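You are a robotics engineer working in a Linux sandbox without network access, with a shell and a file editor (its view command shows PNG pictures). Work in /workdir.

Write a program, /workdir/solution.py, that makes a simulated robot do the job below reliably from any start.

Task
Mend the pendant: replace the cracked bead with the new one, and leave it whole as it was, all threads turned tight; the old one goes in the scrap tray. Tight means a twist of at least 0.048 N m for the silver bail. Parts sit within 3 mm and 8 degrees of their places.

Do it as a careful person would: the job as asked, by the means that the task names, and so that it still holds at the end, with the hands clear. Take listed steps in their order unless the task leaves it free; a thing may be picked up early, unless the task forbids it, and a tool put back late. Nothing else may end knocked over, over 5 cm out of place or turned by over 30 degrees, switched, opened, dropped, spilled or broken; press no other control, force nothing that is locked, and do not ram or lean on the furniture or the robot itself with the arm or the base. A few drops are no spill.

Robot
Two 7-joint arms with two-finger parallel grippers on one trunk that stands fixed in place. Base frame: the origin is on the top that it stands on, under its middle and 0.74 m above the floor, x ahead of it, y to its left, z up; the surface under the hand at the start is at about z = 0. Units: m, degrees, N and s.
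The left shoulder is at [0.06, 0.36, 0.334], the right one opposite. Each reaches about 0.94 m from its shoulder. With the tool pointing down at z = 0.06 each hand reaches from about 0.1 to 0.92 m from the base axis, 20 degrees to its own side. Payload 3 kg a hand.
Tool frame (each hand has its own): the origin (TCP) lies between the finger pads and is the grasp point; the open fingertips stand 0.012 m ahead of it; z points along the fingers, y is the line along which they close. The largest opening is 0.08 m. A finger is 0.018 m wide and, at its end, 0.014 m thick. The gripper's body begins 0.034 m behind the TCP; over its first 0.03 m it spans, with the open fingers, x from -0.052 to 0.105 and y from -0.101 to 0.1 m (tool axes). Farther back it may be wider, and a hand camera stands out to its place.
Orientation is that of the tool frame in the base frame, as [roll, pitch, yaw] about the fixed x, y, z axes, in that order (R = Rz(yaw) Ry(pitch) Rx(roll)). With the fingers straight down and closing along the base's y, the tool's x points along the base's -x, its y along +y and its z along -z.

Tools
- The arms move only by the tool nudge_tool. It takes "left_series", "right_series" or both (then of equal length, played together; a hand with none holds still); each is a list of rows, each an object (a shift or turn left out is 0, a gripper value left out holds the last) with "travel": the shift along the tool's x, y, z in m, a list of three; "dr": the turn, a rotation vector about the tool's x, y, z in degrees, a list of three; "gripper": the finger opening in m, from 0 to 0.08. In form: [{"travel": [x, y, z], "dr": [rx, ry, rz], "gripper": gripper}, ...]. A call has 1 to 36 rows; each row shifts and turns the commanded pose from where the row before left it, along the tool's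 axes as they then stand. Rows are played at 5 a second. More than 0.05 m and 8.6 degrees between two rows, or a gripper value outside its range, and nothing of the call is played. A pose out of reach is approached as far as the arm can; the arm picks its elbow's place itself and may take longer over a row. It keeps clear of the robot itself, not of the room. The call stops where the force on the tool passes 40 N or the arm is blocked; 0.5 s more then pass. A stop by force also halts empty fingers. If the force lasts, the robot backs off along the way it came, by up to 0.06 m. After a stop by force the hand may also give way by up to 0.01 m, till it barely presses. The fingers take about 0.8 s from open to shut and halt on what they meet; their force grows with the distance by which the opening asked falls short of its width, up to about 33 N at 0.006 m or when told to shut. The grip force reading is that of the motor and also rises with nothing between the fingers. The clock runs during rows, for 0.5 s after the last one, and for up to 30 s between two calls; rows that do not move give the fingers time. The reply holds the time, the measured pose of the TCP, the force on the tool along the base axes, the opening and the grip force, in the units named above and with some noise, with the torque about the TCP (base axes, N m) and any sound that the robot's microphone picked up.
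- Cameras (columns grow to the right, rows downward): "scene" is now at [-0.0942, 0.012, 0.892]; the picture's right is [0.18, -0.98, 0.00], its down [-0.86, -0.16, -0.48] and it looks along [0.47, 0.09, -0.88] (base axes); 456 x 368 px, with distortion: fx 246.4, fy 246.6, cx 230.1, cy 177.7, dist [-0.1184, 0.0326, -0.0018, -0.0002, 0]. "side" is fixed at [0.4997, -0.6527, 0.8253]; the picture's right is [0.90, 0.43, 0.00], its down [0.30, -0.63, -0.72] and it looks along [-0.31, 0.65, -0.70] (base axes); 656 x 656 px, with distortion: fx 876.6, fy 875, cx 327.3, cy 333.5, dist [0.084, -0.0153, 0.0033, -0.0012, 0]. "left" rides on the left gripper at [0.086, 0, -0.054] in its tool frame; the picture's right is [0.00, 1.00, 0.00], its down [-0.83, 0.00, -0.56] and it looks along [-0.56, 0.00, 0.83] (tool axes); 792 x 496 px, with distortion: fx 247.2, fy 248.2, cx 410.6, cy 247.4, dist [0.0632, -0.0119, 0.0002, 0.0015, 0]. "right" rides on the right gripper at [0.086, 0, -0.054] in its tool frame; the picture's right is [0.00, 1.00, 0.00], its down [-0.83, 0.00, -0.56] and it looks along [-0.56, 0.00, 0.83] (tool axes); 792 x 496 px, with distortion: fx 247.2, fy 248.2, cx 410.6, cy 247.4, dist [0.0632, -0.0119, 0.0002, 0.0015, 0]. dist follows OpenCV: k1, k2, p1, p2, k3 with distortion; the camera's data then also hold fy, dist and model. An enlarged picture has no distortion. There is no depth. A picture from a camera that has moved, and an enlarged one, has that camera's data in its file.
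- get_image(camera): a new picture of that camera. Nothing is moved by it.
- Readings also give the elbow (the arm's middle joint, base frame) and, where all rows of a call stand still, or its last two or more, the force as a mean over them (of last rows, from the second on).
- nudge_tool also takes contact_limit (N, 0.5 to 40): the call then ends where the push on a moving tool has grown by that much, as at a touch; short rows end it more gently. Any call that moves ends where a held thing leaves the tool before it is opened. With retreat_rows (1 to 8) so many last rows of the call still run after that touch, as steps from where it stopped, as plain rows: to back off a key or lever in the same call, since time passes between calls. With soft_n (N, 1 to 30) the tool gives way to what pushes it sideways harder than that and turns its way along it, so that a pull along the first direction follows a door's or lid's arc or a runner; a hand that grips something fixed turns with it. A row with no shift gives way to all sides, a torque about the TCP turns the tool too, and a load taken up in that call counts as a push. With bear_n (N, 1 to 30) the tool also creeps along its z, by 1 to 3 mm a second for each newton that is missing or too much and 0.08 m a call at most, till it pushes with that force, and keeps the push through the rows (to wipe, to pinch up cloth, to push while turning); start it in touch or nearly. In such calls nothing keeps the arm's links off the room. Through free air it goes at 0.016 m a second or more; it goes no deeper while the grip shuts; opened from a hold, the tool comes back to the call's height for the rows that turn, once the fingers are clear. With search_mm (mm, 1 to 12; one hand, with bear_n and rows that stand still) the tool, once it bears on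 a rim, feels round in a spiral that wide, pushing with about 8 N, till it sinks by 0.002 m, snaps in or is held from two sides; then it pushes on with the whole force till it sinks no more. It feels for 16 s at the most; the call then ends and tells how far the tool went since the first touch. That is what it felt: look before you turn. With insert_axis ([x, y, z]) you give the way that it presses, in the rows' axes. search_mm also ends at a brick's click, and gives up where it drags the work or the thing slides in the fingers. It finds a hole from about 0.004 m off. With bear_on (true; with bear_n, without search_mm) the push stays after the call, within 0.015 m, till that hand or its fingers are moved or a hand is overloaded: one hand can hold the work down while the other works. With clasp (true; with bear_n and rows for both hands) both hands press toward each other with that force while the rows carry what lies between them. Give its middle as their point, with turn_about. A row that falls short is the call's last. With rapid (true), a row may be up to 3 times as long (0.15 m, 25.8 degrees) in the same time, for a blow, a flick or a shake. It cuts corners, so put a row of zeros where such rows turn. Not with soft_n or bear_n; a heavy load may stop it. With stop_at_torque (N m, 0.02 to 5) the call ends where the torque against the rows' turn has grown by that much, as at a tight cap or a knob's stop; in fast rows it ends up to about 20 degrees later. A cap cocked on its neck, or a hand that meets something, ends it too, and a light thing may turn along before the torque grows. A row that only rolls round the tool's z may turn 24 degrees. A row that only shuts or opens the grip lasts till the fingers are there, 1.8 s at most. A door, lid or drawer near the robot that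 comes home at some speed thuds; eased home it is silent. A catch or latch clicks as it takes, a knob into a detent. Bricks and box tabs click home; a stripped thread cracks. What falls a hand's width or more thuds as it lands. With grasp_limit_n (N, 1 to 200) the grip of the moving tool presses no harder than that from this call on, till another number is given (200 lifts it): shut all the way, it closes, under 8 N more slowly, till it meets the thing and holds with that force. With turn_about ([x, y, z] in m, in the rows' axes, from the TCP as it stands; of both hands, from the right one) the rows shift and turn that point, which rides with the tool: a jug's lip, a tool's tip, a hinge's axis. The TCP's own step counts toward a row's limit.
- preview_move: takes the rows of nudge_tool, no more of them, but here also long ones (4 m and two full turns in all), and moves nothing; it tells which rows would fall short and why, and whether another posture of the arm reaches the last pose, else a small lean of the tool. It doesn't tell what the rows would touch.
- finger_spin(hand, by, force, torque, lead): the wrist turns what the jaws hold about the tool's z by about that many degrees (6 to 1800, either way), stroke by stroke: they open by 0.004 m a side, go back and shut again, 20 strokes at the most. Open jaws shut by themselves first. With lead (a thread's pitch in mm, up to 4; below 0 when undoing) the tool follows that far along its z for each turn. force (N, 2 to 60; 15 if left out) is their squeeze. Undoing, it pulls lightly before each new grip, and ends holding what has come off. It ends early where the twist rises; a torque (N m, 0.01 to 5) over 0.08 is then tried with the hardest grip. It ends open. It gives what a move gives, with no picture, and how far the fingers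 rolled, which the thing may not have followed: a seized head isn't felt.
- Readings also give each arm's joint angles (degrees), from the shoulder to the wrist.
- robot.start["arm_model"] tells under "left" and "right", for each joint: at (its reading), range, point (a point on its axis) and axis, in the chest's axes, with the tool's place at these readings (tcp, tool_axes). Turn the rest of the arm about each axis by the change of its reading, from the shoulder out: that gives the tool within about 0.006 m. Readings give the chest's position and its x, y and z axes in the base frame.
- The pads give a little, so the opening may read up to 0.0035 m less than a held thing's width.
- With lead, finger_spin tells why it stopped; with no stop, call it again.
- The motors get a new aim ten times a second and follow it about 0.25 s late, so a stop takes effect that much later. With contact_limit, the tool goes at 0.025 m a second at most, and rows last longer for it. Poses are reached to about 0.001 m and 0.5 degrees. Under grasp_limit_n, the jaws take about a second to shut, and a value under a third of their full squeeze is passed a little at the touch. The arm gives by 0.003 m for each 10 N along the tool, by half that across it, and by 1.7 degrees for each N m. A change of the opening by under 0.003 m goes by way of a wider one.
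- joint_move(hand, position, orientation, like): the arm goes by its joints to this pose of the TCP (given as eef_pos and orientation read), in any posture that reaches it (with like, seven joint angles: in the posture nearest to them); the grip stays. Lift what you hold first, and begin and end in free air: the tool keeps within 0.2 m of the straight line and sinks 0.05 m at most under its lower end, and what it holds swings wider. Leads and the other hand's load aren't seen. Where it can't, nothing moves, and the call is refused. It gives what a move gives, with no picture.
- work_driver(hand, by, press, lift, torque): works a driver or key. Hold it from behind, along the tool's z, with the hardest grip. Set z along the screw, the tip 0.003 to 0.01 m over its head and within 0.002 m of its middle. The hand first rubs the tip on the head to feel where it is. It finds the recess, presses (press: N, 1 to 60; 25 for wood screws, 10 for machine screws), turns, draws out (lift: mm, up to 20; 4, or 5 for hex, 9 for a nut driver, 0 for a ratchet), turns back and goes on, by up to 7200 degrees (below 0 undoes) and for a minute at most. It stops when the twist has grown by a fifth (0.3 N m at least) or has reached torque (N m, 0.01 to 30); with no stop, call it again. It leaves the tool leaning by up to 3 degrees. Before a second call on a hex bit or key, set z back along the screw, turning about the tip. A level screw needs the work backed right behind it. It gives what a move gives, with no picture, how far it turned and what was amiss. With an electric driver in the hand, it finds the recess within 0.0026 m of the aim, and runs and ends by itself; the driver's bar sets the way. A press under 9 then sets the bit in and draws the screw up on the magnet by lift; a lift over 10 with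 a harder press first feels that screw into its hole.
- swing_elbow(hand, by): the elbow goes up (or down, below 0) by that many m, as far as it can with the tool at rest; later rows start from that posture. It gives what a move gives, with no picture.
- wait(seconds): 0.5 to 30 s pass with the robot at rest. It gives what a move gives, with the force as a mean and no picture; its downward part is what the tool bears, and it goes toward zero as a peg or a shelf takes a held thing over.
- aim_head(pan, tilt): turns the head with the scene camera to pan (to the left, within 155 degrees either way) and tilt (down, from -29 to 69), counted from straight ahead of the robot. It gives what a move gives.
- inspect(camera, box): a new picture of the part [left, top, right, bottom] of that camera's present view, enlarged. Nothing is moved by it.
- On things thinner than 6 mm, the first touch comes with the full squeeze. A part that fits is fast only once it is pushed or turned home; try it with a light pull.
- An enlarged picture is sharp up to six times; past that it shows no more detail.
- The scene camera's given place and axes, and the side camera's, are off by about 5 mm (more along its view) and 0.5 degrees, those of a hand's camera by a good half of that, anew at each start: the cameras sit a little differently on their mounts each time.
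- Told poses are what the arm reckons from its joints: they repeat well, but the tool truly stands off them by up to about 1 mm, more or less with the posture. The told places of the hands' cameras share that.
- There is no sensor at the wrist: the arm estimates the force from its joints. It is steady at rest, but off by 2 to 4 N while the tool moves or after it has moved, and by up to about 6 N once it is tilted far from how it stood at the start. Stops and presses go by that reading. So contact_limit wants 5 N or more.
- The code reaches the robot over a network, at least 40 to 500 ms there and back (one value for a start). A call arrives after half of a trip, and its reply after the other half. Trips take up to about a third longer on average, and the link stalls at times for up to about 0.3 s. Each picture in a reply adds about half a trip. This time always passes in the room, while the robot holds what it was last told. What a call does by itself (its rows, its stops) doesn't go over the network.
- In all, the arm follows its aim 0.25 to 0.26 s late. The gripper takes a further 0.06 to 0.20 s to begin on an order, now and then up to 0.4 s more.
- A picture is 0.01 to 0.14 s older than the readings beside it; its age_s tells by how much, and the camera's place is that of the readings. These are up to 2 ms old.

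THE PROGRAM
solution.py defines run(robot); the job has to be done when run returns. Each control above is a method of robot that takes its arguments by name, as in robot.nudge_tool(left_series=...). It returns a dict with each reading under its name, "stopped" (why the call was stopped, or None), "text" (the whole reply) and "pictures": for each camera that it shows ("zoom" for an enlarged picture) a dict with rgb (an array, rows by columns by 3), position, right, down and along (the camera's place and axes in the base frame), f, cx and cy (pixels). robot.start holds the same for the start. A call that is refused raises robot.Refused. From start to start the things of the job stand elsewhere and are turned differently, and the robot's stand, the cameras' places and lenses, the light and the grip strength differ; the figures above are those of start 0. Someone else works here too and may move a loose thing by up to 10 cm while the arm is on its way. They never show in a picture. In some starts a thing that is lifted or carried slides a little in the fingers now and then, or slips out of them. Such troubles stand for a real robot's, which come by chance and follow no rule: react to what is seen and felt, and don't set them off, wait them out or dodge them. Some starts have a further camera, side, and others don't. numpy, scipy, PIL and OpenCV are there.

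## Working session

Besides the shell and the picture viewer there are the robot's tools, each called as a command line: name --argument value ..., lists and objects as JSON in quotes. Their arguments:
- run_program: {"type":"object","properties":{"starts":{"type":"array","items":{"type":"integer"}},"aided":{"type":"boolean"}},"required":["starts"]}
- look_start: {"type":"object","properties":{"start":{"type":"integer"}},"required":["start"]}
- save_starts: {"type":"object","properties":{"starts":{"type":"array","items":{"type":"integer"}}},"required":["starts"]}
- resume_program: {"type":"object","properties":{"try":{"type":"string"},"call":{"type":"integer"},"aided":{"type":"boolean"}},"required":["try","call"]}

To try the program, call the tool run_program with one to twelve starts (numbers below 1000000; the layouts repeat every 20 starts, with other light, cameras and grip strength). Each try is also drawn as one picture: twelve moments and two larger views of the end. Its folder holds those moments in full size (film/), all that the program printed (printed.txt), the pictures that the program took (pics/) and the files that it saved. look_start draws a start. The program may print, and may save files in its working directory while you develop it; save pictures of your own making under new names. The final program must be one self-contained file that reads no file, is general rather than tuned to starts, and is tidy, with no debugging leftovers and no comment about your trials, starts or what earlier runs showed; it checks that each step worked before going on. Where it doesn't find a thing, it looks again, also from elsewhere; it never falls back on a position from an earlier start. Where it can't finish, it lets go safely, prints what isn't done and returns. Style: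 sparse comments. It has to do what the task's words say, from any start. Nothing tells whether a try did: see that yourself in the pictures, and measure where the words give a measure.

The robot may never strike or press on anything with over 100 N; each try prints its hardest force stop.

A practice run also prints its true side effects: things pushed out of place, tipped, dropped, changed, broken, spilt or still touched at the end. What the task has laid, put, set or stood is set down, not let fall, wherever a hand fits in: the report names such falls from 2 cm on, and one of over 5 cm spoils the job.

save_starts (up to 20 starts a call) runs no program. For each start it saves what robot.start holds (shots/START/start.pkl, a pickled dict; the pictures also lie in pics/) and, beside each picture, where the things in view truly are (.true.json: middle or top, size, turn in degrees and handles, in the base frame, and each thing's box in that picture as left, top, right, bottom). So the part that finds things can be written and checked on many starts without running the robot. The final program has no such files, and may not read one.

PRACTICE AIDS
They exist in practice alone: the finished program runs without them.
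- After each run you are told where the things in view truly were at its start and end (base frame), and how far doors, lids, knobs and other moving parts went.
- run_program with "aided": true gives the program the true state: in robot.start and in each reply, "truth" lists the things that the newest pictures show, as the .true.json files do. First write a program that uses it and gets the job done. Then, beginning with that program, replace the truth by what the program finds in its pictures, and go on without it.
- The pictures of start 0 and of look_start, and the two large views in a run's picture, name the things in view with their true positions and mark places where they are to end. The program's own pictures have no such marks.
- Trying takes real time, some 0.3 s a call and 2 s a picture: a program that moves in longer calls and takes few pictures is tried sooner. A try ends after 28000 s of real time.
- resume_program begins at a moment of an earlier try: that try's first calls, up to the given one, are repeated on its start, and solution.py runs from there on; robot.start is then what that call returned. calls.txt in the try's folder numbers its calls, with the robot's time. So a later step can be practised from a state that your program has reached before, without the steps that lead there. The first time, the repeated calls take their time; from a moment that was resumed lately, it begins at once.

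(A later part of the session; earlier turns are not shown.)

run_program --starts '[1,2,3,4,5,6,7,8]' --aided true

```text
start 1: the program ran to its end; ended at 205 s after 64 calls; force stops 0; side effects: pendant black is still touched; picture: runs/014_start1/film.png
truly, at the start (base frame, m): white bead middle [0.21, 0.08, 0.065], turned -90.0 degrees; purple bead middle [0.21, 0.08, 0.076], turned -90.0 degrees; new bead middle [0.313, 0.039, 0.008], turned -154.0 degrees; amber bead middle [0.21, 0.08, 0.105], turned -90.0 degrees; black bead middle [0.21, 0.08, 0.117], turned -90.0 degrees; pink bead middle [0.21, 0.08, 0.128], turned -90.0 degrees; silver bail middle [0.21, 0.08, 0.145], turned -90.0 degrees; cracked bead middle [0.21, 0.08, 0.091], turned -90.0 degrees; scrap tray top [0.225, 0.22, 0.012], turned 90.0 degrees; pendant leaflet middle [0.492, 0.013, 0.133], turned -95.0 degrees
truly, at the end (base frame, m): white bead middle [0.21, 0.08, 0.065], turned -90.0 degrees; purple bead middle [0.21, 0.08, 0.076], turned -90.0 degrees; new bead middle [0.313, 0.039, 0.008], turned -154.0 degrees; amber bead middle [0.21, 0.08, 0.105], turned -90.0 degrees; black bead middle [0.135, 0.178, 0.182], turned -39.0 degrees; pink bead middle [0.185, -0.09, 0.013], turned -90.0 degrees; silver bail middle [0.265, -0.069, 0.019], turned 87.0 degrees; cracked bead middle [0.21, 0.08, 0.091], turned -90.0 degrees; scrap tray top [0.225, 0.22, 0.012], turned 90.0 degrees; scrap tray middle [0.225, 0.22, 0.017], turned -90.0 degrees; pendant vice middle [0.21, 0.08, 0.074], turned -90.0 degrees; blue work board middle [0.19, 0.08, 0.004], turned -90.0 degrees; pendant leaflet middle [0.492, 0.013, 0.133], turned -95.0 degrees
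time: 91.9; eef_pos: [0.2094, 0.0803, 0.1505]; contact_force: [-1.7, 1.1, 1.4]; mean force: [-1.69, 1.26, 1.6]; ft_torque: [-0.28, -0.07, -0.2]; width: 0.0227; grip_force: 0.1; fingers rolled: -1010.0; strokes: 6
time: 135.2; eef_pos: [0.2092, 0.0797, 0.1565]; contact_force: [-1.5, -0.9, 1.0]; ft_torque: [-0.11, -0.09, -0.12]; width: 0.0137; grip_force: 13.0; fingers rolled: -530.0; strokes: 4; stopped: it has come off its thread and is still held
  off silver bail t=145.8 w=0.0133 inhand [ 0.2 -0.3  3.4] tilt 1
  low silver bail t=152.0 w=0.0133 inhand [ 0.4 -0.1  3.4] tilt 1
parked True [ 0.265 -0.07   0.022] 14.743641287037178 silver bail [0.265, -0.069, 0.019] yaw 87.0 tilt 0
  gripped pink bead t=167.1 w=0.013 inhand [0.  0.1 8.6] tilt 0
  off pink bead t=169.2 w=0.013 inhand [0.8 0.5 8.8] tilt 0
  low pink bead t=176.0 w=0.013 inhand [ 0.7 -0.2  9. ] tilt 0
parked False [ 0.185 -0.09   0.022] 15.157610894544817 pink bead [0.185, -0.09, 0.013] yaw -90.0 tilt 0
  gripped black bead t=192.7 w=0.0151 inhand [-0.6  0.2  8.6] tilt 0
  off black bead t=194.9 w=0.0148 inhand [ 0.3 -0.3  7.9] tilt 0
TROUBLE the right hand fell short
   silver bail [0.265, -0.069, 0.019] yaw 87.0 tilt 0
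   pink bead [0.185, -0.09, 0.013] yaw -90.0 tilt 0
   black bead [0.135, 0.178, 0.182] yaw -39.0 tilt 0
   amber bead [0.21, 0.08, 0.105] yaw -90.0 tilt 0
   new bead [0.313, 0.039, 0.008] yaw -154.0 tilt 0
   cracked bead [0.21, 0.08, 0.091] yaw -90.0 tilt 0

start 2: the program ran to its end; ended at 519 s after 190 calls; force stops 0; side effects: none; picture: runs/014_start2/film.png
truly, at the start (base frame, m): purple bead middle [0.21, -0.07, 0.076], turned -90.0 degrees; new bead middle [0.243, -0.232, 0.016], turned 60.0 degrees; amber bead middle [0.21, -0.07, 0.105], turned -90.0 degrees; black bead middle [0.21, -0.07, 0.117], turned -90.0 degrees; pink bead middle [0.21, -0.07, 0.128], turned -90.0 degrees; silver bail middle [0.21, -0.07, 0.145], turned -90.0 degrees; cracked bead middle [0.21, -0.07, 0.091], turned -90.0 degrees; scrap tray top [0.225, 0.07, 0.012], turned 90.0 degrees; pendant leaflet middle [0.495, 0.064, 0.133], turned -91.0 degrees; purple cloth middle [0.377, -0.523, 0.0], its own corners [[0.249, -0.393, 0.001], [0.245, -0.642, 0.001], [0.497, -0.649, 0.001], [0.501, -0.4, 0.002]], 100% lying open; scrap tray middle [0.225, 0.07, 0.017], turned -90.0 degrees
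truly, at the end (base frame, m): white bead middle [0.21, -0.069, 0.065], turned -90.0 degrees; purple bead middle [0.21, -0.069, 0.076], turned -90.0 degrees; new bead middle [0.21, -0.069, 0.091], turned 57.0 degrees; amber bead middle [0.21, -0.069, 0.105], turned -88.0 degrees; black bead middle [0.211, -0.069, 0.117], turned -108.0 degrees; pink bead middle [0.21, -0.069, 0.128], turned -92.0 degrees; silver bail middle [0.21, -0.069, 0.145], turned -8.0 degrees; cracked bead middle [0.23, 0.069, 0.02], turned -87.0 degrees; scrap tray top [0.225, 0.07, 0.012], turned 90.0 degrees; pendant vice middle [0.21, -0.069, 0.074], turned -90.0 degrees; blue work board middle [0.19, -0.07, 0.004], turned -90.0 degrees; scrap tray middle [0.225, 0.07, 0.017], turned -90.0 degrees; pendant leaflet middle [0.495, 0.064, 0.133], turned -91.0 degrees; purple cloth middle [0.377, -0.523, 0.0], its own corners [[0.249, -0.393, 0.001], [0.245, -0.642, 0.001], [0.497, -0.649, 0.001], [0.501, -0.4, 0.002]], 100% lying open
 0.02] yaw -87.0 tilt 0
pick new bead [ 0.243 -0.232  0.025] 0.8906449803113565 -12.822490155678281
  picked new bead t=284.3 w=0.0206 inhand [0.2 0.4 8.7] tilt 0
  over new bead t=290.7 w=0.0206 inhand [-0.1  0.1  8.9] tilt 0
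thread new bead True [ 0.2104 -0.0704  0.1081] [ 1.2 -1.6  0.1]
  on new bead t=295.8 w=0.0206 inhand [0.5 0.3 9.1] tilt 0
new bead [0.21, -0.07, 0.091] yaw 57.0 tilt 0
pick amber bead [0.146 0.06  0.022] 0.8930083353729542 -14.004167686477103
  picked amber bead t=311.0 w=0.0169 inhand [ 0.5 -0.4  7.1] tilt 0
  over amber bead t=317.4 w=0.0169 inhand [0.8 0.5 7.6] tilt 1
thread amber bead True [ 0.2099 -0.0702  0.1125] [ 3.9 -0.3  2.1]
  on amber bead t=322.2 w=0.0169 inhand [ 0.9 -0.1  7.5] tilt 1
amber bead [0.209, -0.069, 0.105] yaw -88.0 tilt 0
pick black bead [ 0.166 -0.239  0.022] 0.7850705218114181 -119.9647390942909
  picked black bead t=339.5 w=0.015 inhand [-0.2  0.6  8.2] tilt 0
  over black bead t=347.5 w=0.015 inhand [-1.2 -0.   8.2] tilt 1
thread black bead False [ 0.2105 -0.0706  0.1521] [1.9 0.6 2.2]
  on black bead t=350.5 w=0.0149 inhand [-0.6 -0.3  8.1] tilt 6
black bead [0.21, -0.069, 0.117] yaw -100.0 tilt 0
pick pink bead [ 0.265 -0.159  0.022] 0.8981070848715088 -18.446457564245634
  picked pink bead t=364.6 w=0.013 inhand [0.6 0.9 9.1] tilt 0
  over pink bead t=370.6 w=0.013 inhand [0.3 0.  8.7] tilt 0
thread pink bead False [ 0.2102 -0.0705  0.1366] [1.3 0.1 0.8]
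  on pink bead t=374.4 w=0.013 inhand [0.3 0.4 8.6] tilt 0
pink bead [0.21, -0.07, 0.128] yaw -89.0 tilt 0
pick silver bail [ 0.146 -0.179  0.022] 0.8331307999295705 -70.93460003521474
  picked silver bail t=389.9 w=0.014 inhand [-0.2  1.1  1.9] tilt 0
  over silver bail t=396.7 w=0.014 inhand [-0.2 -0.2  2.3] tilt 1
thread silver bail False [ 0.2109 -0.0699  0.1521] [ 0.9 -0.2 -0.3]
  on silver bail t=399.7 w=0.014 inhand [-0.1 -0.1  2.1] tilt 1
time: 463.7; eef_pos: [0.2096, -0.0695, 0.1509]; contact_force: [1.2, 1.0, 1.6]; mean force: [1.36, 1.34, 1.5]; ft_torque: [-0.09, 0.05, -0.1]; width: 0.0229; grip_force: 0.0; fingers rolled: 1190.0; strokes: 7
silver bail [0.21, -0.069, 0.146] yaw 163.0 tilt 0 [0.135, 0.158]
time: 508.9; eef_pos: [0.209, -0.0695, 0.1495]; contact_force: [2.9, 0.1, -0.2]; mean force: [3.14, -0.3, -0.18]; ft_torque: [0.05, 0.33, 0.0]; width: 0.0233; grip_force: 0.1; fingers rolled: 482.0; strokes: 5; stopped: the twist at the wrist rose to the torque asked for
silver bail [0.21, -0.069, 0.145] yaw -8.0 tilt 0 [0.134, 0.157]

start 3: the program ran to its end; ended at 493 s after 191 calls; force stops 0; side effects: none; picture: runs/014_start3/film.png
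truly, at the start (base frame, m): white bead middle [0.21, -0.02, 0.065], turned -90.0 degrees; purple bead middle [0.21, -0.02, 0.076], turned -90.0 degrees; new bead middle [0.124, -0.068, 0.016], turned 159.0 degrees; amber bead middle [0.21, -0.02, 0.105], turned -90.0 degrees; black bead middle [0.21, -0.02, 0.117], turned -90.0 degrees; pink bead middle [0.21, -0.02, 0.128], turned -90.0 degrees; silver bail middle [0.21, -0.02, 0.145], turned -90.0 degrees; cracked bead middle [0.21, -0.02, 0.091], turned -90.0 degrees; scrap tray top [0.225, 0.12, 0.012], turned 90.0 degrees; pendant leaflet middle [0.506, -0.036, 0.133], turned -71.0 degrees; purple cloth middle [0.377, -0.474, 0.0], its own corners [[0.249, -0.343, 0.001], [0.244, -0.592, 0.001], [0.497, -0.599, 0.001], [0.501, -0.35, 0.002]], 100% lying open
truly, at the end (base frame, m): white bead middle [0.21, -0.02, 0.065], turned -90.0 degrees; purple bead middle [0.21, -0.02, 0.076], turned -90.0 degrees; new bead middle [0.21, -0.019, 0.091], turned -15.0 degrees; amber bead middle [0.21, -0.019, 0.105], turned -87.0 degrees; black bead middle [0.21, -0.02, 0.117], turned -94.0 degrees; pink bead middle [0.21, -0.019, 0.128], turned -89.0 degrees; silver bail middle [0.21, -0.02, 0.145], turned -82.0 degrees; cracked bead middle [0.231, 0.12, 0.02], turned -88.0 degrees; scrap tray top [0.225, 0.12, 0.012], turned 90.0 degrees; pendant vice middle [0.21, -0.02, 0.074], turned -90.0 degrees; blue work board middle [0.19, -0.02, 0.004], turned -90.0 degrees; scrap tray middle [0.225, 0.12, 0.017], turned -90.0 degrees; pendant leaflet middle [0.506, -0.036, 0.133], turned -71.0 degrees; purple cloth middle [0.377, -0.474, 0.0], its own corners [[0.249, -0.343, 0.001], [0.244, -0.592, 0.001], [0.497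, -0.599, 0.001], [0.501, -0.35, 0.002]], 100% lying open
02] yaw -88.0 tilt 0
pick new bead [ 0.124 -0.068  0.025] 0.3415697815535268 -201.4954207591212
  picked new bead t=263.6 w=0.0207 inhand [-0.4 -0.2  9. ] tilt 0
  over new bead t=273.2 w=0.0207 inhand [-0.3  0.5  8.8] tilt 0
thread new bead True [ 0.2101 -0.0191  0.1078] [ 0.3 -1.3  0.3]
  on new bead t=277.6 w=0.0207 inhand [0.1 0.1 8.8] tilt 0
new bead [0.21, -0.019, 0.091] yaw -15.0 tilt 0
pick amber bead [ 0.265 -0.19   0.022] 0.8958835931168332 -19.55820344158343
  picked amber bead t=291.4 w=0.0167 inhand [-0.1  0.5  6.7] tilt 0
  over amber bead t=297.2 w=0.0167 inhand [ 0.1 -0.2  6.8] tilt 0
thread amber bead True [ 0.21   -0.0195  0.1132] [-0.2 -1.4  0.8]
  on amber bead t=301.4 w=0.0167 inhand [0.2 0.5 7.2] tilt 0
amber bead [0.21, -0.019, 0.105] yaw -88.0 tilt 0
pick black bead [ 0.146 -0.15   0.022] 0.8841431913075133 -20.428404346243354
  picked black bead t=315.2 w=0.015 inhand [0.3 0.2 7.5] tilt 0
  over black bead t=320.8 w=0.015 inhand [0.5 0.2 8. ] tilt 0
thread black bead False [ 0.2106 -0.0207  0.1454] [0.8 0.8 0.5]
  on black bead t=323.5 w=0.015 inhand [0.8 0.5 7.4] tilt 2
black bead [0.209, -0.02, 0.117] yaw -94.0 tilt 0
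pick pink bead [ 0.205 -0.189  0.022] 0.8945898430701582 -15.205078464920916
  picked pink bead t=336.2 w=0.0129 inhand [0.7 0.2 9. ] tilt 0
  over pink bead t=342.0 w=0.0129 inhand [1.2 0.4 8.8] tilt 0
thread pink bead True [ 0.2104 -0.0196  0.137 ] [ 0.5 -0.9  1.5]
  on pink bead t=345.0 w=0.0129 inhand [1.5 0.2 9. ] tilt 0
pink bead [0.21, -0.019, 0.128] yaw -88.0 tilt 0
pick silver bail [ 0.264 -0.13   0.022] 0.9002065149523658 -17.396742523817124
  picked silver bail t=357.8 w=0.0139 inhand [0.4 0.3 3.1] tilt 0
  over silver bail t=363.3 w=0.0139 inhand [ 0.5 -0.   2.1] tilt 0
thread silver bail False [ 0.2103 -0.0201  0.1507] [-0.5  0.6  0.3]
  on silver bail t=365.7 w=0.0139 inhand [0.3 0.  2.7] tilt 0
time: 441.0; eef_pos: [0.2101, -0.0197, 0.1489]; contact_force: [-0.3, -0.9, 0.5]; mean force: [-0.04, -0.76, 0.61]; ft_torque: [0.11, -0.13, 0.0]; width: 0.0231; grip_force: 0.1; fingers rolled: 839.0; strokes: 11
silver bail [0.21, -0.02, 0.146] yaw 154.0 tilt 0 [0.135, 0.158]
time: 487.6; eef_pos: [0.2104, -0.0199, 0.1469]; contact_force: [1.5, 0.0, 0.1]; mean force: [1.71, -0.36, 0.24]; ft_torque: [-0.06, 0.07, 0.1]; width: 0.0235; grip_force: 0.0; fingers rolled: 587.0; strokes: 6; stopped: the twist at the wrist rose to the torque asked for
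silver bail [0.21, -0.02, 0.145] yaw -82.0 tilt 0 [0.134, 0.157]

start 4: the program ran to its end; ended at 290 s after 124 calls; force stops 0; side effects: none; picture: runs/014_start4/film.png
truly, at the start (base frame, m): white bead middle [0.21, -0.02, 0.065], turned -90.0 degrees; purple bead middle [0.21, -0.02, 0.076], turned -90.0 degrees; new bead middle [0.113, -0.012, 0.016], turned 138.0 degrees; amber bead middle [0.21, -0.02, 0.105], turned -90.0 degrees; black bead middle [0.21, -0.02, 0.117], turned -90.0 degrees; pink bead middle [0.21, -0.02, 0.128], turned -90.0 degrees; silver bail middle [0.21, -0.02, 0.145], turned -90.0 degrees; cracked bead middle [0.21, -0.02, 0.091], turned -90.0 degrees; scrap tray top [0.298, -0.145, 0.011], turned 102.0 degrees; pendant leaflet middle [0.512, -0.021, 0.133], turned -80.0 degrees; purple cloth middle [0.377, -0.473, 0.0], its own corners [[0.249, -0.343, 0.001], [0.245, -0.592, 0.001], [0.497, -0.599, 0.001], [0.501, -0.35, 0.002]], 100% lying open; scrap tray middle [0.298, -0.145, 0.016], turned -78.0 degrees
truly, at the end (base frame, m): white bead middle [0.21, -0.02, 0.065], turned -90.0 degrees; purple bead middle [0.21, -0.02, 0.076], turned -90.0 degrees; new bead middle [0.21, -0.02, 0.091], turned 165.0 degrees; amber bead middle [0.185, 0.09, 0.015], turned -98.0 degrees; black bead middle [0.145, -0.15, 0.014], turned -92.0 degrees; pink bead middle [0.204, -0.19, 0.013], turned -89.0 degrees; silver bail middle [0.265, 0.15, 0.019], turned -88.0 degrees; cracked bead middle [0.315, -0.146, 0.016], turned -89.0 degrees; scrap tray top [0.298, -0.145, 0.011], turned 102.0 degrees; pendant vice middle [0.21, -0.02, 0.074], turned -90.0 degrees; blue work board middle [0.19, -0.02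, 0.004], turned -90.0 degrees; scrap tray middle [0.299, -0.145, 0.016], turned -78.0 degrees; pendant leaflet middle [0.512, -0.021, 0.133], turned -80.0 degrees; purple cloth middle [0.377, -0.473, 0.0], its own corners [[0.249, -0.343, 0.001], [0.245, -0.592, 0.001], [0.497, -0.599, 0.001], [0.501, -0.35, 0.002]], 100% lying open
l held
  off silver bail t=139.5 w=0.0137 inhand [ 0.6 -0.2  1.9] tilt 0
  low silver bail t=147.0 w=0.0137 inhand [0.3 0.4 2.1] tilt 0
parked True [0.265 0.15  0.022] -15.6902771978651 silver bail [0.265, 0.15, 0.019] yaw -88.0 tilt 0
  gripped pink bead t=161.5 w=0.013 inhand [0.7 0.1 8.8] tilt 0
  off pink bead t=164.0 w=0.013 inhand [ 0.9 -0.1  9.3] tilt 0
  low pink bead t=170.9 w=0.013 inhand [1.6 0.1 8.6] tilt 0
parked True [ 0.205 -0.19   0.022] -15.230801469708382 pink bead [0.204, -0.19, 0.013] yaw -89.0 tilt 0
  gripped black bead t=185.8 w=0.0151 inhand [-0.7 -0.   8.9] tilt 2
  off black bead t=188.0 w=0.0151 inhand [0.2 0.2 8. ] tilt 1
  low black bead t=194.9 w=0.0151 inhand [-0.3 -0.5  8.4] tilt 1
parked True [ 0.145 -0.15   0.022] -20.537677791974374 black bead [0.145, -0.15, 0.014] yaw -92.0 tilt 0
  gripped amber bead t=209.6 w=0.0169 inhand [0.1 0.4 8. ] tilt 0
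  off amber bead t=212.0 w=0.0169 inhand [-0.3  0.1  7.1] tilt 0
  low amber bead t=218.2 w=0.0169 inhand [-0.2  0.2  7.1] tilt 0
parked True [0.185 0.09  0.022] -25.15761089454483 amber bead [0.185, 0.09, 0.015] yaw -98.0 tilt 0
  gripped cracked bead t=238.5 w=0.0209 inhand [-1.6  0.3  7.4] tilt 1
  off cracked bead t=241.5 w=0.0209 inhand [-2. -0.  7.] tilt 1
  low cracked bead t=246.9 w=0.0209 inhand [-1.7 -0.6  7.4] tilt 25
tray [ 0.2993 -0.1453  0.0287] stopped in row 10 (left hand): the force on the tool changed by as much as was asked; the commanded pose now lies on the row's line, as far along as the tool got
cracked bead [0.315, -0.146, 0.016] yaw -89.0 tilt 9
pick new bead [ 0.113 -0.012  0.025] -0.5745682109282594 -41.89146173195911
  picked new bead t=266.3 w=0.0209 inhand [-0.  -0.2  9.2] tilt 0
  over new bead t=271.6 w=0.0209 inhand [ 0.2 -0.4  9.1] tilt 0
thread new bead True [ 0.2108 -0.0204  0.1072] [-0.6  1.8  0.8]
  on new bead t=276.3 w=0.0209 inhand [0.8 0.2 9.2] tilt 0
new bead [0.21, -0.02, 0.091] yaw 165.0 tilt 0
pick amber bead [0.185 0.09  0.022] 0.8946847782109104 -25.157610894544803
TROUBLE the left hand was stopped: stopped in row 6 (left hand): the arm was blocked (forearm on something outside); the commanded pose is now the measured one
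   silver bail [0.265, 0.15, 0.019] yaw -88.0 tilt 0
   pink bead [0.204, -0.19, 0.013] yaw -89.0 tilt 0
   black bead [0.145, -0.15, 0.014] yaw -92.0 tilt 0
   amber bead [0.185, 0.09, 0.015] yaw -98.0 tilt 0
   new bead [0.21, -0.02, 0.091] yaw 165.0 tilt 0
   cracked bead [0.315, -0.146, 0.016] yaw -89.0 tilt 9

start 5: the program ran to its end; ended at 533 s after 190 calls; force stops 0; side effects: none; picture: runs/014_start5/film.png
truly, at the start (base frame, m): white bead middle [0.21, -0.02, 0.065], turned -90.0 degrees; purple bead middle [0.21, -0.02, 0.076], turned -90.0 degrees; new bead middle [0.164, -0.212, 0.016], turned -7.0 degrees; amber bead middle [0.21, -0.02, 0.105], turned -90.0 degrees; black bead middle [0.21, -0.02, 0.117], turned -90.0 degrees; pink bead middle [0.21, -0.02, 0.128], turned -90.0 degrees; silver bail middle [0.21, -0.02, 0.145], turned -90.0 degrees; cracked bead middle [0.21, -0.02, 0.091], turned -90.0 degrees; scrap tray top [0.225, 0.12, 0.012], turned 90.0 degrees; pendant leaflet middle [0.496, -0.109, 0.133], turned -82.0 degrees
truly, at the end (base frame, m): white bead middle [0.21, -0.02, 0.065], turned -90.0 degrees; purple bead middle [0.21, -0.02, 0.076], turned -90.0 degrees; new bead middle [0.21, -0.02, 0.091], turned 67.0 degrees; amber bead middle [0.209, -0.02, 0.105], turned -89.0 degrees; black bead middle [0.21, -0.019, 0.117], turned -88.0 degrees; pink bead middle [0.21, -0.02, 0.128], turned -89.0 degrees; silver bail middle [0.21, -0.02, 0.145], turned -75.0 degrees; cracked bead middle [0.232, 0.12, 0.02], turned -85.0 degrees; scrap tray top [0.225, 0.12, 0.012], turned 90.0 degrees; pendant vice middle [0.21, -0.02, 0.074], turned -90.0 degrees; blue work board middle [0.19, -0.02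, 0.004], turned -90.0 degrees; scrap tray middle [0.225, 0.12, 0.017], turned -90.0 degrees; pendant leaflet middle [0.496, -0.109, 0.133], turned -82.0 degrees; purple cloth middle [0.377, -0.474, 0.0], its own corners [[0.249, -0.343, 0.001], [0.244, -0.592, 0.001], [0.497, -0.599, 0.001], [0.501, -0.35, 0.002]], 100% lying open
 tilt 0
pick new bead [ 0.164 -0.212  0.025] 0.8156096929375319 -89.69515353123398
  picked new bead t=292.8 w=0.0213 inhand [ 0.3 -0.   9.3] tilt 0
  over new bead t=300.6 w=0.0213 inhand [-0.1 -0.3  9. ] tilt 1
thread new bead True [ 0.2096 -0.0197  0.1075] [-0.4 -1.1  0.2]
  on new bead t=306.3 w=0.0213 inhand [-0.2  0.8  9.5] tilt 1
new bead [0.21, -0.019, 0.091] yaw 67.0 tilt 0
pick amber bead [ 0.185 -0.13   0.022] 0.8536220825252128 -55.68895873739359
  picked amber bead t=323.1 w=0.0168 inhand [ 0.2 -0.5  7.9] tilt 0
  over amber bead t=330.0 w=0.0168 inhand [-0.1  0.2  8.1] tilt 0
thread amber bead True [ 0.2102 -0.0194  0.1138] [-0.2 -0.9 -0.6]
  on amber bead t=335.3 w=0.0168 inhand [0.3 0.4 7.8] tilt 0
amber bead [0.21, -0.019, 0.105] yaw -89.0 tilt 0
pick black bead [ 0.225 -0.19   0.022] 0.8916015115320127 -13.300755766006375
  picked black bead t=352.0 w=0.0149 inhand [0.5 0.6 7.8] tilt 0
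  over black bead t=359.0 w=0.0149 inhand [1.  0.5 8.4] tilt 1
thread black bead True [ 0.2102 -0.0198  0.1251] [-1.  -0.9  2.2]
  on black bead t=363.8 w=0.0149 inhand [0.4 0.7 8.1] tilt 0
black bead [0.21, -0.019, 0.117] yaw -88.0 tilt 0
pick pink bead [ 0.125 -0.15   0.022] 0.8804735105188309 -12.736755259415446
  picked pink bead t=380.1 w=0.0129 inhand [0.3 0.4 8.9] tilt 0
  over pink bead t=386.9 w=0.0129 inhand [-0.  -0.1  8.7] tilt 1
thread pink bead True [ 0.2103 -0.0196  0.1376] [-1.2 -0.1 -0.4]
  on pink bead t=390.9 w=0.0129 inhand [ 0.2 -0.5  8.6] tilt 0
pink bead [0.21, -0.02, 0.128] yaw -89.0 tilt 0
pick silver bail [ 0.265 -0.13   0.022] 0.9004056842464256 -17.297157876787196
  picked silver bail t=406.6 w=0.014 inhand [-0.2 -0.   2.6] tilt 0
  over silver bail t=413.4 w=0.014 inhand [0.3 0.1 2.5] tilt 0
thread silver bail False [ 0.21   -0.0199  0.1506] [0.  0.2 1.6]
  on silver bail t=416.9 w=0.014 inhand [-0.  -0.1  2.6] tilt 0
time: 480.0; eef_pos: [0.2099, -0.0197, 0.1478]; contact_force: [-0.7, -0.2, 0.7]; mean force: [-0.65, -0.12, 0.57]; ft_torque: [-0.19, -0.03, 0.12]; width: 0.023; grip_force: 0.0; fingers rolled: 1140.0; strokes: 7
silver bail [0.21, -0.02, 0.146] yaw -147.0 tilt 0 [0.135, 0.157]
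time: 524.2; eef_pos: [0.2103, -0.0201, 0.1473]; contact_force: [0.5, 0.1, -1.0]; mean force: [0.49, 0.08, -0.93]; ft_torque: [-0.14, 0.11, -0.04]; width: 0.023; grip_force: 0.1; fingers rolled: 279.0; strokes: 6; stopped: the twist at the wrist rose to the torque asked for
silver bail [0.21, -0.02, 0.145] yaw -75.0 tilt 0 [0.134, 0.157]

start 6: the program ran to its end; ended at 198 s after 64 calls; force stops 0; side effects: pendant black is still touched; picture: runs/014_start6/film.png
truly, at the start (base frame, m): purple bead middle [0.21, 0.08, 0.076], turned -90.0 degrees; new bead middle [0.176, -0.133, 0.008], turned -124.0 degrees; amber bead middle [0.21, 0.08, 0.105], turned -90.0 degrees; black bead middle [0.21, 0.08, 0.117], turned -90.0 degrees; pink bead middle [0.21, 0.08, 0.128], turned -90.0 degrees; silver bail middle [0.21, 0.08, 0.145], turned -90.0 degrees; cracked bead middle [0.21, 0.08, 0.091], turned -90.0 degrees; scrap tray top [0.225, 0.22, 0.012], turned 90.0 degrees; pendant leaflet middle [0.512, 0.005, 0.133], turned -83.0 degrees
truly, at the end (base frame, m): white bead middle [0.209, 0.08, 0.065], turned -90.0 degrees; purple bead middle [0.209, 0.08, 0.076], turned -90.0 degrees; new bead middle [0.176, -0.133, 0.008], turned -124.0 degrees; amber bead middle [0.209, 0.08, 0.105], turned -90.0 degrees; black bead middle [0.13, 0.183, 0.181], turned -35.0 degrees; pink bead middle [0.186, -0.049, 0.013], turned -87.0 degrees; silver bail middle [0.265, -0.069, 0.019], turned 86.0 degrees; cracked bead middle [0.209, 0.08, 0.091], turned -90.0 degrees; scrap tray top [0.225, 0.22, 0.012], turned 90.0 degrees; scrap tray middle [0.225, 0.22, 0.017], turned -90.0 degrees; pendant vice middle [0.209, 0.08, 0.074], turned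 -90.0 degrees; blue work board middle [0.19, 0.08, 0.004], turned -90.0 degrees; pendant leaflet middle [0.512, 0.005, 0.133], turned -83.0 degrees
time: 91.2; eef_pos: [0.2099, 0.0797, 0.1503]; contact_force: [-0.8, 1.4, 0.2]; mean force: [-0.66, 1.46, -0.26]; ft_torque: [0.11, 0.18, -0.12]; width: 0.0227; grip_force: 0.1; fingers rolled: -1010.0; strokes: 6
time: 134.5; eef_pos: [0.2097, 0.0797, 0.1562]; contact_force: [1.0, 2.3, -0.9]; ft_torque: [0.14, 0.17, -0.07]; width: 0.0138; grip_force: 15.7; fingers rolled: -540.0; strokes: 4; stopped: it has come off its thread and is still held
  off silver bail t=145.1 w=0.0134 inhand [0.5 0.1 3.4] tilt 1
  low silver bail t=150.8 w=0.0134 inhand [-0.3  0.2  2.9] tilt 0
parked False [ 0.265 -0.07   0.022] 14.743641287037178 silver bail [0.265, -0.069, 0.019] yaw 86.0 tilt 0
  gripped pink bead t=164.5 w=0.013 inhand [-0.9  0.5  8.7] tilt 0
  off pink bead t=166.4 w=0.013 inhand [-1.1  0.   8.9] tilt 1
  low pink bead t=172.4 w=0.013 inhand [-1.6 -0.   8.1] tilt 1
parked True [ 0.185 -0.05   0.022] 18.039435979903544 pink bead [0.186, -0.049, 0.013] yaw -87.0 tilt 0
  gripped black bead t=186.3 w=0.0149 inhand [-0.5 -0.4  8.8] tilt 1
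  off black bead t=188.3 w=0.0149 inhand [0.  0.2 8.7] tilt 1
TROUBLE the right hand fell short
   silver bail [0.265, -0.069, 0.019] yaw 86.0 tilt 0
   pink bead [0.186, -0.049, 0.013] yaw -87.0 tilt 0
   black bead [0.13, 0.183, 0.181] yaw -35.0 tilt 1
   amber bead [0.209, 0.08, 0.105] yaw -90.0 tilt 0
   new bead [0.176, -0.133, 0.008] yaw -124.0 tilt 0
   cracked bead [0.209, 0.08, 0.091] yaw -90.0 tilt 0

start 7: the program ran to its end; ended at 349 s after 180 calls; force stops 0; side effects: none; picture: runs/014_start7/film.png
truly, at the start (base frame, m): purple bead middle [0.21, -0.02, 0.076], turned -90.0 degrees; new bead middle [0.127, -0.083, 0.016], turned 21.0 degrees; amber bead middle [0.21, -0.02, 0.105], turned -90.0 degrees; black bead middle [0.21, -0.02, 0.117], turned -90.0 degrees; silver bail middle [0.21, -0.02, 0.145], turned -90.0 degrees; cracked bead middle [0.21, -0.02, 0.091], turned -90.0 degrees; scrap tray top [0.294, -0.126, 0.011], turned 97.0 degrees; pendant leaflet middle [0.509, 0.084, 0.133], turned -107.0 degrees; purple cloth middle [0.377, -0.473, 0.0], its own corners [[0.249, -0.343, 0.001], [0.245, -0.592, 0.001], [0.497, -0.599, 0.001], [0.501, -0.35, 0.002]], 100% lying open; scrap tray middle [0.295, -0.126, 0.016], turned -83.0 degrees
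truly, at the end (base frame, m): white bead middle [0.21, -0.02, 0.065], turned -90.0 degrees; purple bead middle [0.21, -0.02, 0.076], turned -90.0 degrees; new bead middle [0.21, -0.02, 0.091], turned 70.0 degrees; amber bead middle [0.209, -0.02, 0.105], turned -88.0 degrees; black bead middle [0.21, -0.02, 0.117], turned -87.0 degrees; pink bead middle [0.21, -0.02, 0.128], turned -88.0 degrees; silver bail middle [0.265, 0.15, 0.019], turned -88.0 degrees; cracked bead middle [0.306, -0.128, 0.017], turned -92.0 degrees; scrap tray top [0.295, -0.126, 0.011], turned 97.0 degrees; pendant vice middle [0.21, -0.02, 0.074], turned -90.0 degrees; blue work board middle [0.19, -0.02, 0.004], turned -90.0 degrees; pendant leaflet middle [0.509, 0.084, 0.133], turned -107.0 degrees; scrap tray middle [0.295, -0.126, 0.016], turned -83.0 degrees; purple cloth middle [0.377, -0.473, 0.0], its own corners [[0.249, -0.343, 0.001], [0.245, -0.592, 0.001], [0.497, -0.599, 0.001], [0.501, -0.35, 0.002]], 100% lying open
7.0 w=0.0206 inhand [-2.  -0.4  7.5] tilt 25
tray [ 0.2951 -0.1256  0.0297] stopped in row 9 (left hand): the force on the tool changed by as much as was asked; the commanded pose now lies on the row's line, as far along as the tool got
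cracked bead [0.306, -0.128, 0.017] yaw -92.0 tilt 10
pick new bead [ 0.127 -0.083  0.025] 0.6850571352157978 -1.39967768935378
MOVED new bead [0.182, -0.117, 0.016] yaw 10.0 tilt 0
pick new bead [ 0.182 -0.117  0.025] 0.8336934203409189 -75.65328982954054
  picked new bead t=263.4 w=0.0213 inhand [0.  0.2 9.2] tilt 0
  over new bead t=269.4 w=0.0213 inhand [-0.7 -0.5  9. ] tilt 1
thread new bead True [ 0.2103 -0.0196  0.1069] [ 0.   0.2 -0.5]
  on new bead t=273.9 w=0.0213 inhand [ 0.2 -0.5  8.9] tilt 1
new bead [0.21, -0.02, 0.091] yaw 70.0 tilt 0
pick amber bead [0.185 0.089 0.022] 0.8945234635488658 -25.23826822556711
  picked amber bead t=286.9 w=0.0169 inhand [-1.1 -0.5  7.3] tilt 0
  over amber bead t=292.5 w=0.0169 inhand [-0.9 -0.1  7.5] tilt 1
thread amber bead False [ 0.2103 -0.0198  0.1463] [ 0.  -1.1 -1.5]
  on amber bead t=294.9 w=0.0169 inhand [-0.7 -0.   7.3] tilt 1
amber bead [0.209, -0.02, 0.105] yaw -88.0 tilt 0
pick black bead [ 0.145 -0.15   0.022] 0.8839246444160512 -20.537677791974374
  picked black bead t=306.6 w=0.015 inhand [-0.1  0.2  8.4] tilt 0
  over black bead t=311.8 w=0.015 inhand [-0.6  0.6  8.9] tilt 0
thread black bead True [ 0.2102 -0.0199  0.1264] [-1.2  0.4 -0.8]
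  on black bead t=315.3 w=0.0149 inhand [ 0.2 -0.1  8.4] tilt 5
black bead [0.21, -0.02, 0.117] yaw -87.0 tilt 0
pick pink bead [ 0.206 -0.19   0.022] 0.894733117908369 -15.133441045815516
  picked pink bead t=327.7 w=0.013 inhand [0.8 0.2 8.5] tilt 0
  over pink bead t=333.1 w=0.013 inhand [ 0.1 -0.2  8.2] tilt 0
thread pink bead True [ 0.2101 -0.0198  0.1373] [-1.6 -0.6 -1.2]
  on pink bead t=336.0 w=0.013 inhand [ 0.1 -0.2  8.3] tilt 0
pink bead [0.21, -0.02, 0.128] yaw -88.0 tilt 0
pick silver bail [0.265 0.15  0.022] 0.9236194456042699 -15.690277197865072
TROUBLE the left hand was stopped: stopped in row 8 (left hand): the arm was blocked (forearm on something outside); the commanded pose is now the measured one
   silver bail [0.265, 0.15, 0.019] yaw -88.0 tilt 0
   pink bead [0.21, -0.02, 0.128] yaw -88.0 tilt 0
   black bead [0.21, -0.02, 0.117] yaw -87.0 tilt 0
   amber bead [0.209, -0.02, 0.105] yaw -88.0 tilt 0
   new bead [0.21, -0.02, 0.091] yaw 70.0 tilt 0
   cracked bead [0.306, -0.128, 0.017] yaw -92.0 tilt 10

start 8: the program ran to its end; ended at 218 s after 63 calls; force stops 0; side effects: none; picture: runs/014_start8/film.png
truly, at the start (base frame, m): white bead middle [0.21, 0.08, 0.065], turned -90.0 degrees; purple bead middle [0.21, 0.08, 0.076], turned -90.0 degrees; new bead middle [0.282, -0.036, 0.016], turned 92.0 degrees; amber bead middle [0.21, 0.08, 0.105], turned -90.0 degrees; black bead middle [0.21, 0.08, 0.117], turned -90.0 degrees; pink bead middle [0.21, 0.08, 0.128], turned -90.0 degrees; silver bail middle [0.21, 0.08, 0.145], turned -90.0 degrees; cracked bead middle [0.21, 0.08, 0.091], turned -90.0 degrees; scrap tray top [0.225, 0.22, 0.012], turned 90.0 degrees; pendant leaflet middle [0.479, 0.083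, 0.133], turned -107.0 degrees
truly, at the end (base frame, m): white bead middle [0.21, 0.08, 0.065], turned -90.0 degrees; purple bead middle [0.21, 0.08, 0.076], turned -90.0 degrees; new bead middle [0.282, -0.036, 0.016], turned 92.0 degrees; amber bead middle [0.21, 0.08, 0.105], turned -90.0 degrees; black bead middle [0.143, 0.169, 0.014], turned -36.0 degrees; pink bead middle [0.144, -0.05, 0.013], turned -92.0 degrees; silver bail middle [0.225, -0.09, 0.019], turned 91.0 degrees; cracked bead middle [0.21, 0.08, 0.091], turned -90.0 degrees; scrap tray top [0.225, 0.22, 0.012], turned 90.0 degrees; scrap tray middle [0.225, 0.22, 0.017], turned -90.0 degrees; pendant vice middle [0.21, 0.08, 0.074], turned -90.0 degrees; blue work board middle [0.19, 0.08, 0.004], turned -90.0 degrees; pendant leaflet middle [0.479, 0.083, 0.133], turned -107.0 degrees
time: 101.2; eef_pos: [0.21, 0.08, 0.1499]; contact_force: [-0.1, 1.0, -2.2]; mean force: [0.01, 1.03, -2.34]; ft_torque: [-0.13, 0.0, 0.05]; width: 0.0231; grip_force: 0.0; fingers rolled: -1011.0; strokes: 7
time: 145.7; eef_pos: [0.2102, 0.0793, 0.1566]; contact_force: [0.5, 0.1, -1.5]; ft_torque: [-0.03, -0.11, 0.02]; width: 0.014; grip_force: 13.2; fingers rolled: -540.0; strokes: 4; stopped: it has come off its thread and is still held
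  off silver bail t=156.7 w=0.0133 inhand [-0.2 -0.4  3.8] tilt 0
  low silver bail t=163.9 w=0.0133 inhand [ 0.3 -0.   3.5] tilt 0
parked False [ 0.225 -0.09   0.022] 18.57043438516149 silver bail [0.225, -0.09, 0.019] yaw 91.0 tilt 0
  gripped pink bead t=179.6 w=0.0129 inhand [ 0.6 -0.2  8.2] tilt 0
  off pink bead t=181.8 w=0.0129 inhand [ 0.8 -0.3  8.1] tilt 0
  low pink bead t=188.8 w=0.0129 inhand [ 0.3 -0.2  7.9] tilt 0
parked True [ 0.145 -0.05   0.022] 14.66671520694645 pink bead [0.144, -0.05, 0.013] yaw -92.0 tilt 0
  gripped black bead t=204.3 w=0.015 inhand [-0.2  0.3  8.9] tilt 0
  off black bead t=206.8 w=0.015 inhand [ 0.3 -0.3  8.4] tilt 0
TROUBLE the right hand was stopped: stopped in row 10 (right hand): the held thing left the tool; the commanded pose is now the measured one
   silver bail [0.225, -0.09, 0.019] yaw 91.0 tilt 0
   pink bead [0.144, -0.05, 0.013] yaw -92.0 tilt 0
   black bead [0.143, 0.169, 0.014] yaw -36.0 tilt 0
   amber bead [0.21, 0.08, 0.105] yaw -90.0 tilt 0
   new bead [0.282, -0.036, 0.016] yaw 92.0 tilt 0
   cracked bead [0.21, 0.08, 0.091] yaw -90.0 tilt 0
```

View /workdir/runs/014_start4/film.png

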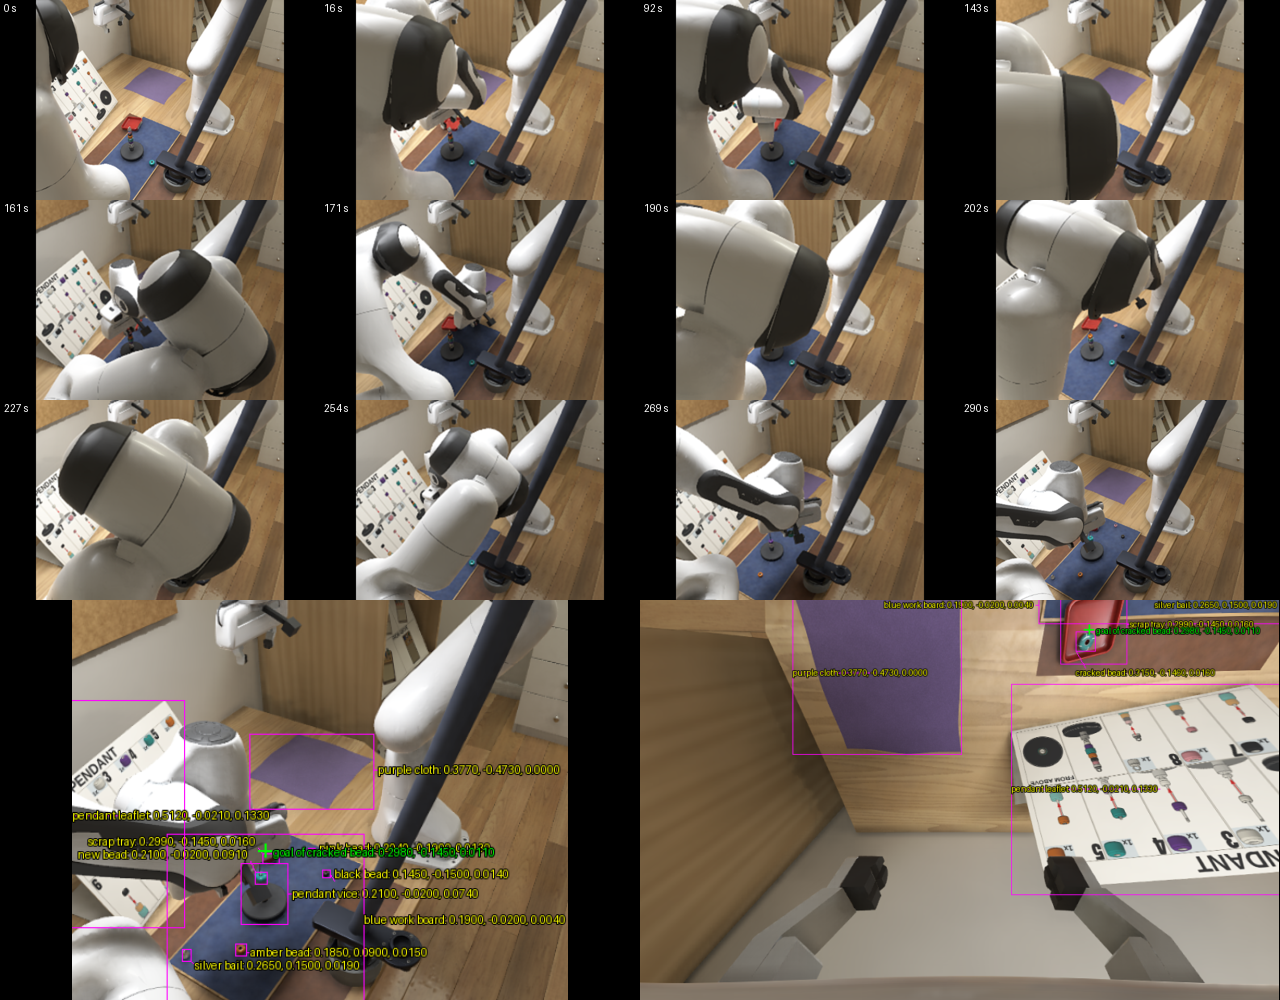

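```bash
cd /workdir; ls runs/014_start4 runs/014_start4/film; tail -12 runs/014_start4/calls.txt | cut -c1-400; tail -8 runs/014_start8/calls.txt | cut -c1-300; tail -8 runs/014_start2/calls.txt | cut -c1-300
```

```text
runs/014_start4:
calls.txt
data.pkl
film
film.png
pics
printed.txt
solution.py

runs/014_start4/film:
00_0s.png
01_16s.png
02_92s.png
03_143s.png
04_161s.png
05_171s.png
06_190s.png
07_202s.png
08_227s.png
09_254s.png
10_269s.png
11_290s.png
113 272.0 s inspect
114 276.3 s nudge_tool
115 276.4 s inspect
116 277.9 s nudge_tool
117 280.1 s nudge_tool
118 280.2 s inspect
119 281.4 s nudge_tool
120 284.1 s nudge_tool
121 286.8 s wait
122 286.9 s get_image
123 289.6 s wait
124 289.7 s get_image
56 206.8 s nudge_tool
57 207.0 s inspect
58 208.5 s nudge_tool
59 211.6 s nudge_tool
60 214.4 s wait
61 214.6 s get_image
62 217.5 s wait
63 217.7 s get_image
183 400.0 s inspect
184 463.7 s finger_spin
185 463.9 s inspect
186 508.9 s finger_spin
187 509.2 s inspect
188 510.8 s nudge_tool
189 517.9 s nudge_tool
190 518.2 s inspect
```

View /workdir/runs/014_start8/film.png

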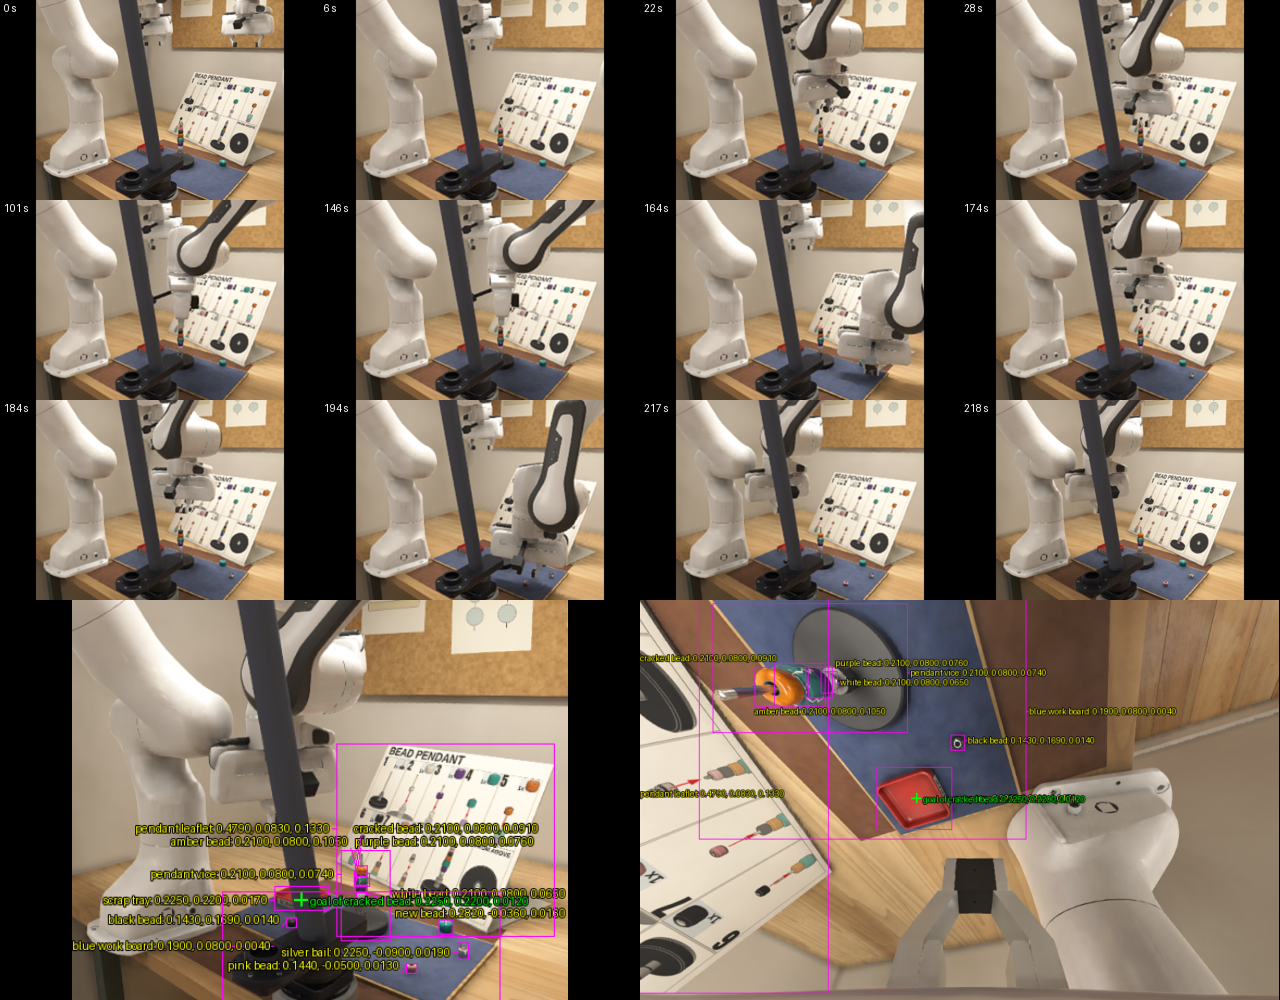

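```bash
cd /workdir; cat dev/dm.py; python3 -c "
import pickle,numpy as np
np.set_printoptions(precision=4,suppress=True)
D=pickle.load(open('runs/014_start8/data.pkl','rb'))
for i,d in enumerate(D): print(i,d['tag'],d['kind'],d['side'],d['pos'],d['width'])
print(D[-1]['truth']['black bead'])
print(D[-1]['pic'].keys())
"; grep -h "MOVED\|TROUBLE" runs/014_start*/printed.txt; grep -h inhand runs/014_start*/printed.txt | awk '{print}' | head -0
```

```text
import cv2,numpy as np,sys,pickle
# dm.py data.pkl cols width kind [substr...]
D=pickle.load(open(sys.argv[1],'rb')); cols,w,kind=int(sys.argv[2]),int(sys.argv[3]),sys.argv[4]; subs=sys.argv[5:]
ims=[]
for i,d in enumerate(D):
    if d['kind']!=kind and kind!='all': continue
    if subs and not any((s==str(i)) if s.isdigit() else (s in d['tag']) for s in subs): continue
    im=cv2.resize(d['pic']['rgb'][::-1,::-1,::-1],(w,int(w*0.628)),interpolation=cv2.INTER_AREA)
    cv2.putText(im,f"{i} {d['tag']}",(4,16),0,0.5,(0,255,255),1); ims.append(im)
while len(ims)%cols: ims.append(np.zeros_like(ims[0]))
cv2.imwrite('dev/a.png',np.vstack([np.hstack(ims[i:i+cols]) for i in range(0,len(ims),cols)]))
0 fingers zoom left [0.4752 0.4204 0.3992] 0.0801
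1 fingers zoom right [0.5539 0.0137 0.3941] 0.0801
2 survey wide left [ 0.2496 -0.0002  0.3207] 0.0801
3 survey zoom left [ 0.2496 -0.0002  0.3207] 0.0801
4 stack b zoom right [0.2098 0.08   0.1805] 0.0301
5 stack a zoom right [0.21   0.08   0.1796] 0.0301
6 at bail zoom right [0.2102 0.08   0.148 ] 0.0301
7 off silver bail zoom right [0.2097 0.0793 0.1678] 0.0133
8 pin silver bail zoom right [0.2097 0.0793 0.1678] 0.0133
9 low silver bail zoom right [ 0.2253 -0.0889  0.0335] 0.0133
10 parked silver bail zoom right [ 0.2252 -0.0899  0.052 ] 0.0304
11 top pink bead zoom right [0.2095 0.0791 0.168 ] 0.0304
12 gripped pink bead zoom right [0.2105 0.0803 0.1362] 0.0129
13 off pink bead zoom right [0.2097 0.0805 0.1681] 0.0129
14 low pink bead zoom right [ 0.1452 -0.0507  0.0339] 0.0129
15 parked pink bead zoom right [ 0.1453 -0.0503  0.0515] 0.0301
16 top black bead zoom right [0.2089 0.0797 0.1683] 0.0301
17 gripped black bead zoom right [0.2099 0.0796 0.1259] 0.015
18 off black bead zoom right [0.2102 0.0803 0.1684] 0.015
19 trouble wide left [0.4211 0.3295 0.38  ] 0.0801
20 trouble wide right [0.1298 0.183  0.1895] 0.0
{'name': 'black bead', 'centre': [0.143, 0.169, 0.014], 'size': [0.016, 0.015, 0.011], 'yaw': -36.0, 'tilt': 0, 'foot_top_z': [0.008, 0.019]}
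dict_keys(['position', 'right', 'down', 'along', 'f', 'cx', 'cy', 'fy', 'dist', 'model', 'age_s', 'rgb'])
TROUBLE the right hand fell short
TROUBLE the left hand was stopped: stopped in row 6 (left hand): the arm was blocked (forearm on something outside); the commanded pose is now the measured one
TROUBLE the right hand fell short
MOVED new bead [0.182, -0.117, 0.016] yaw 10.0 tilt 0
TROUBLE the left hand was stopped: stopped in row 8 (left hand): the arm was blocked (forearm on something outside); the commanded pose is now the measured one
TROUBLE the right hand was stopped: stopped in row 10 (right hand): the held thing left the tool; the commanded pose is now the measured one
```

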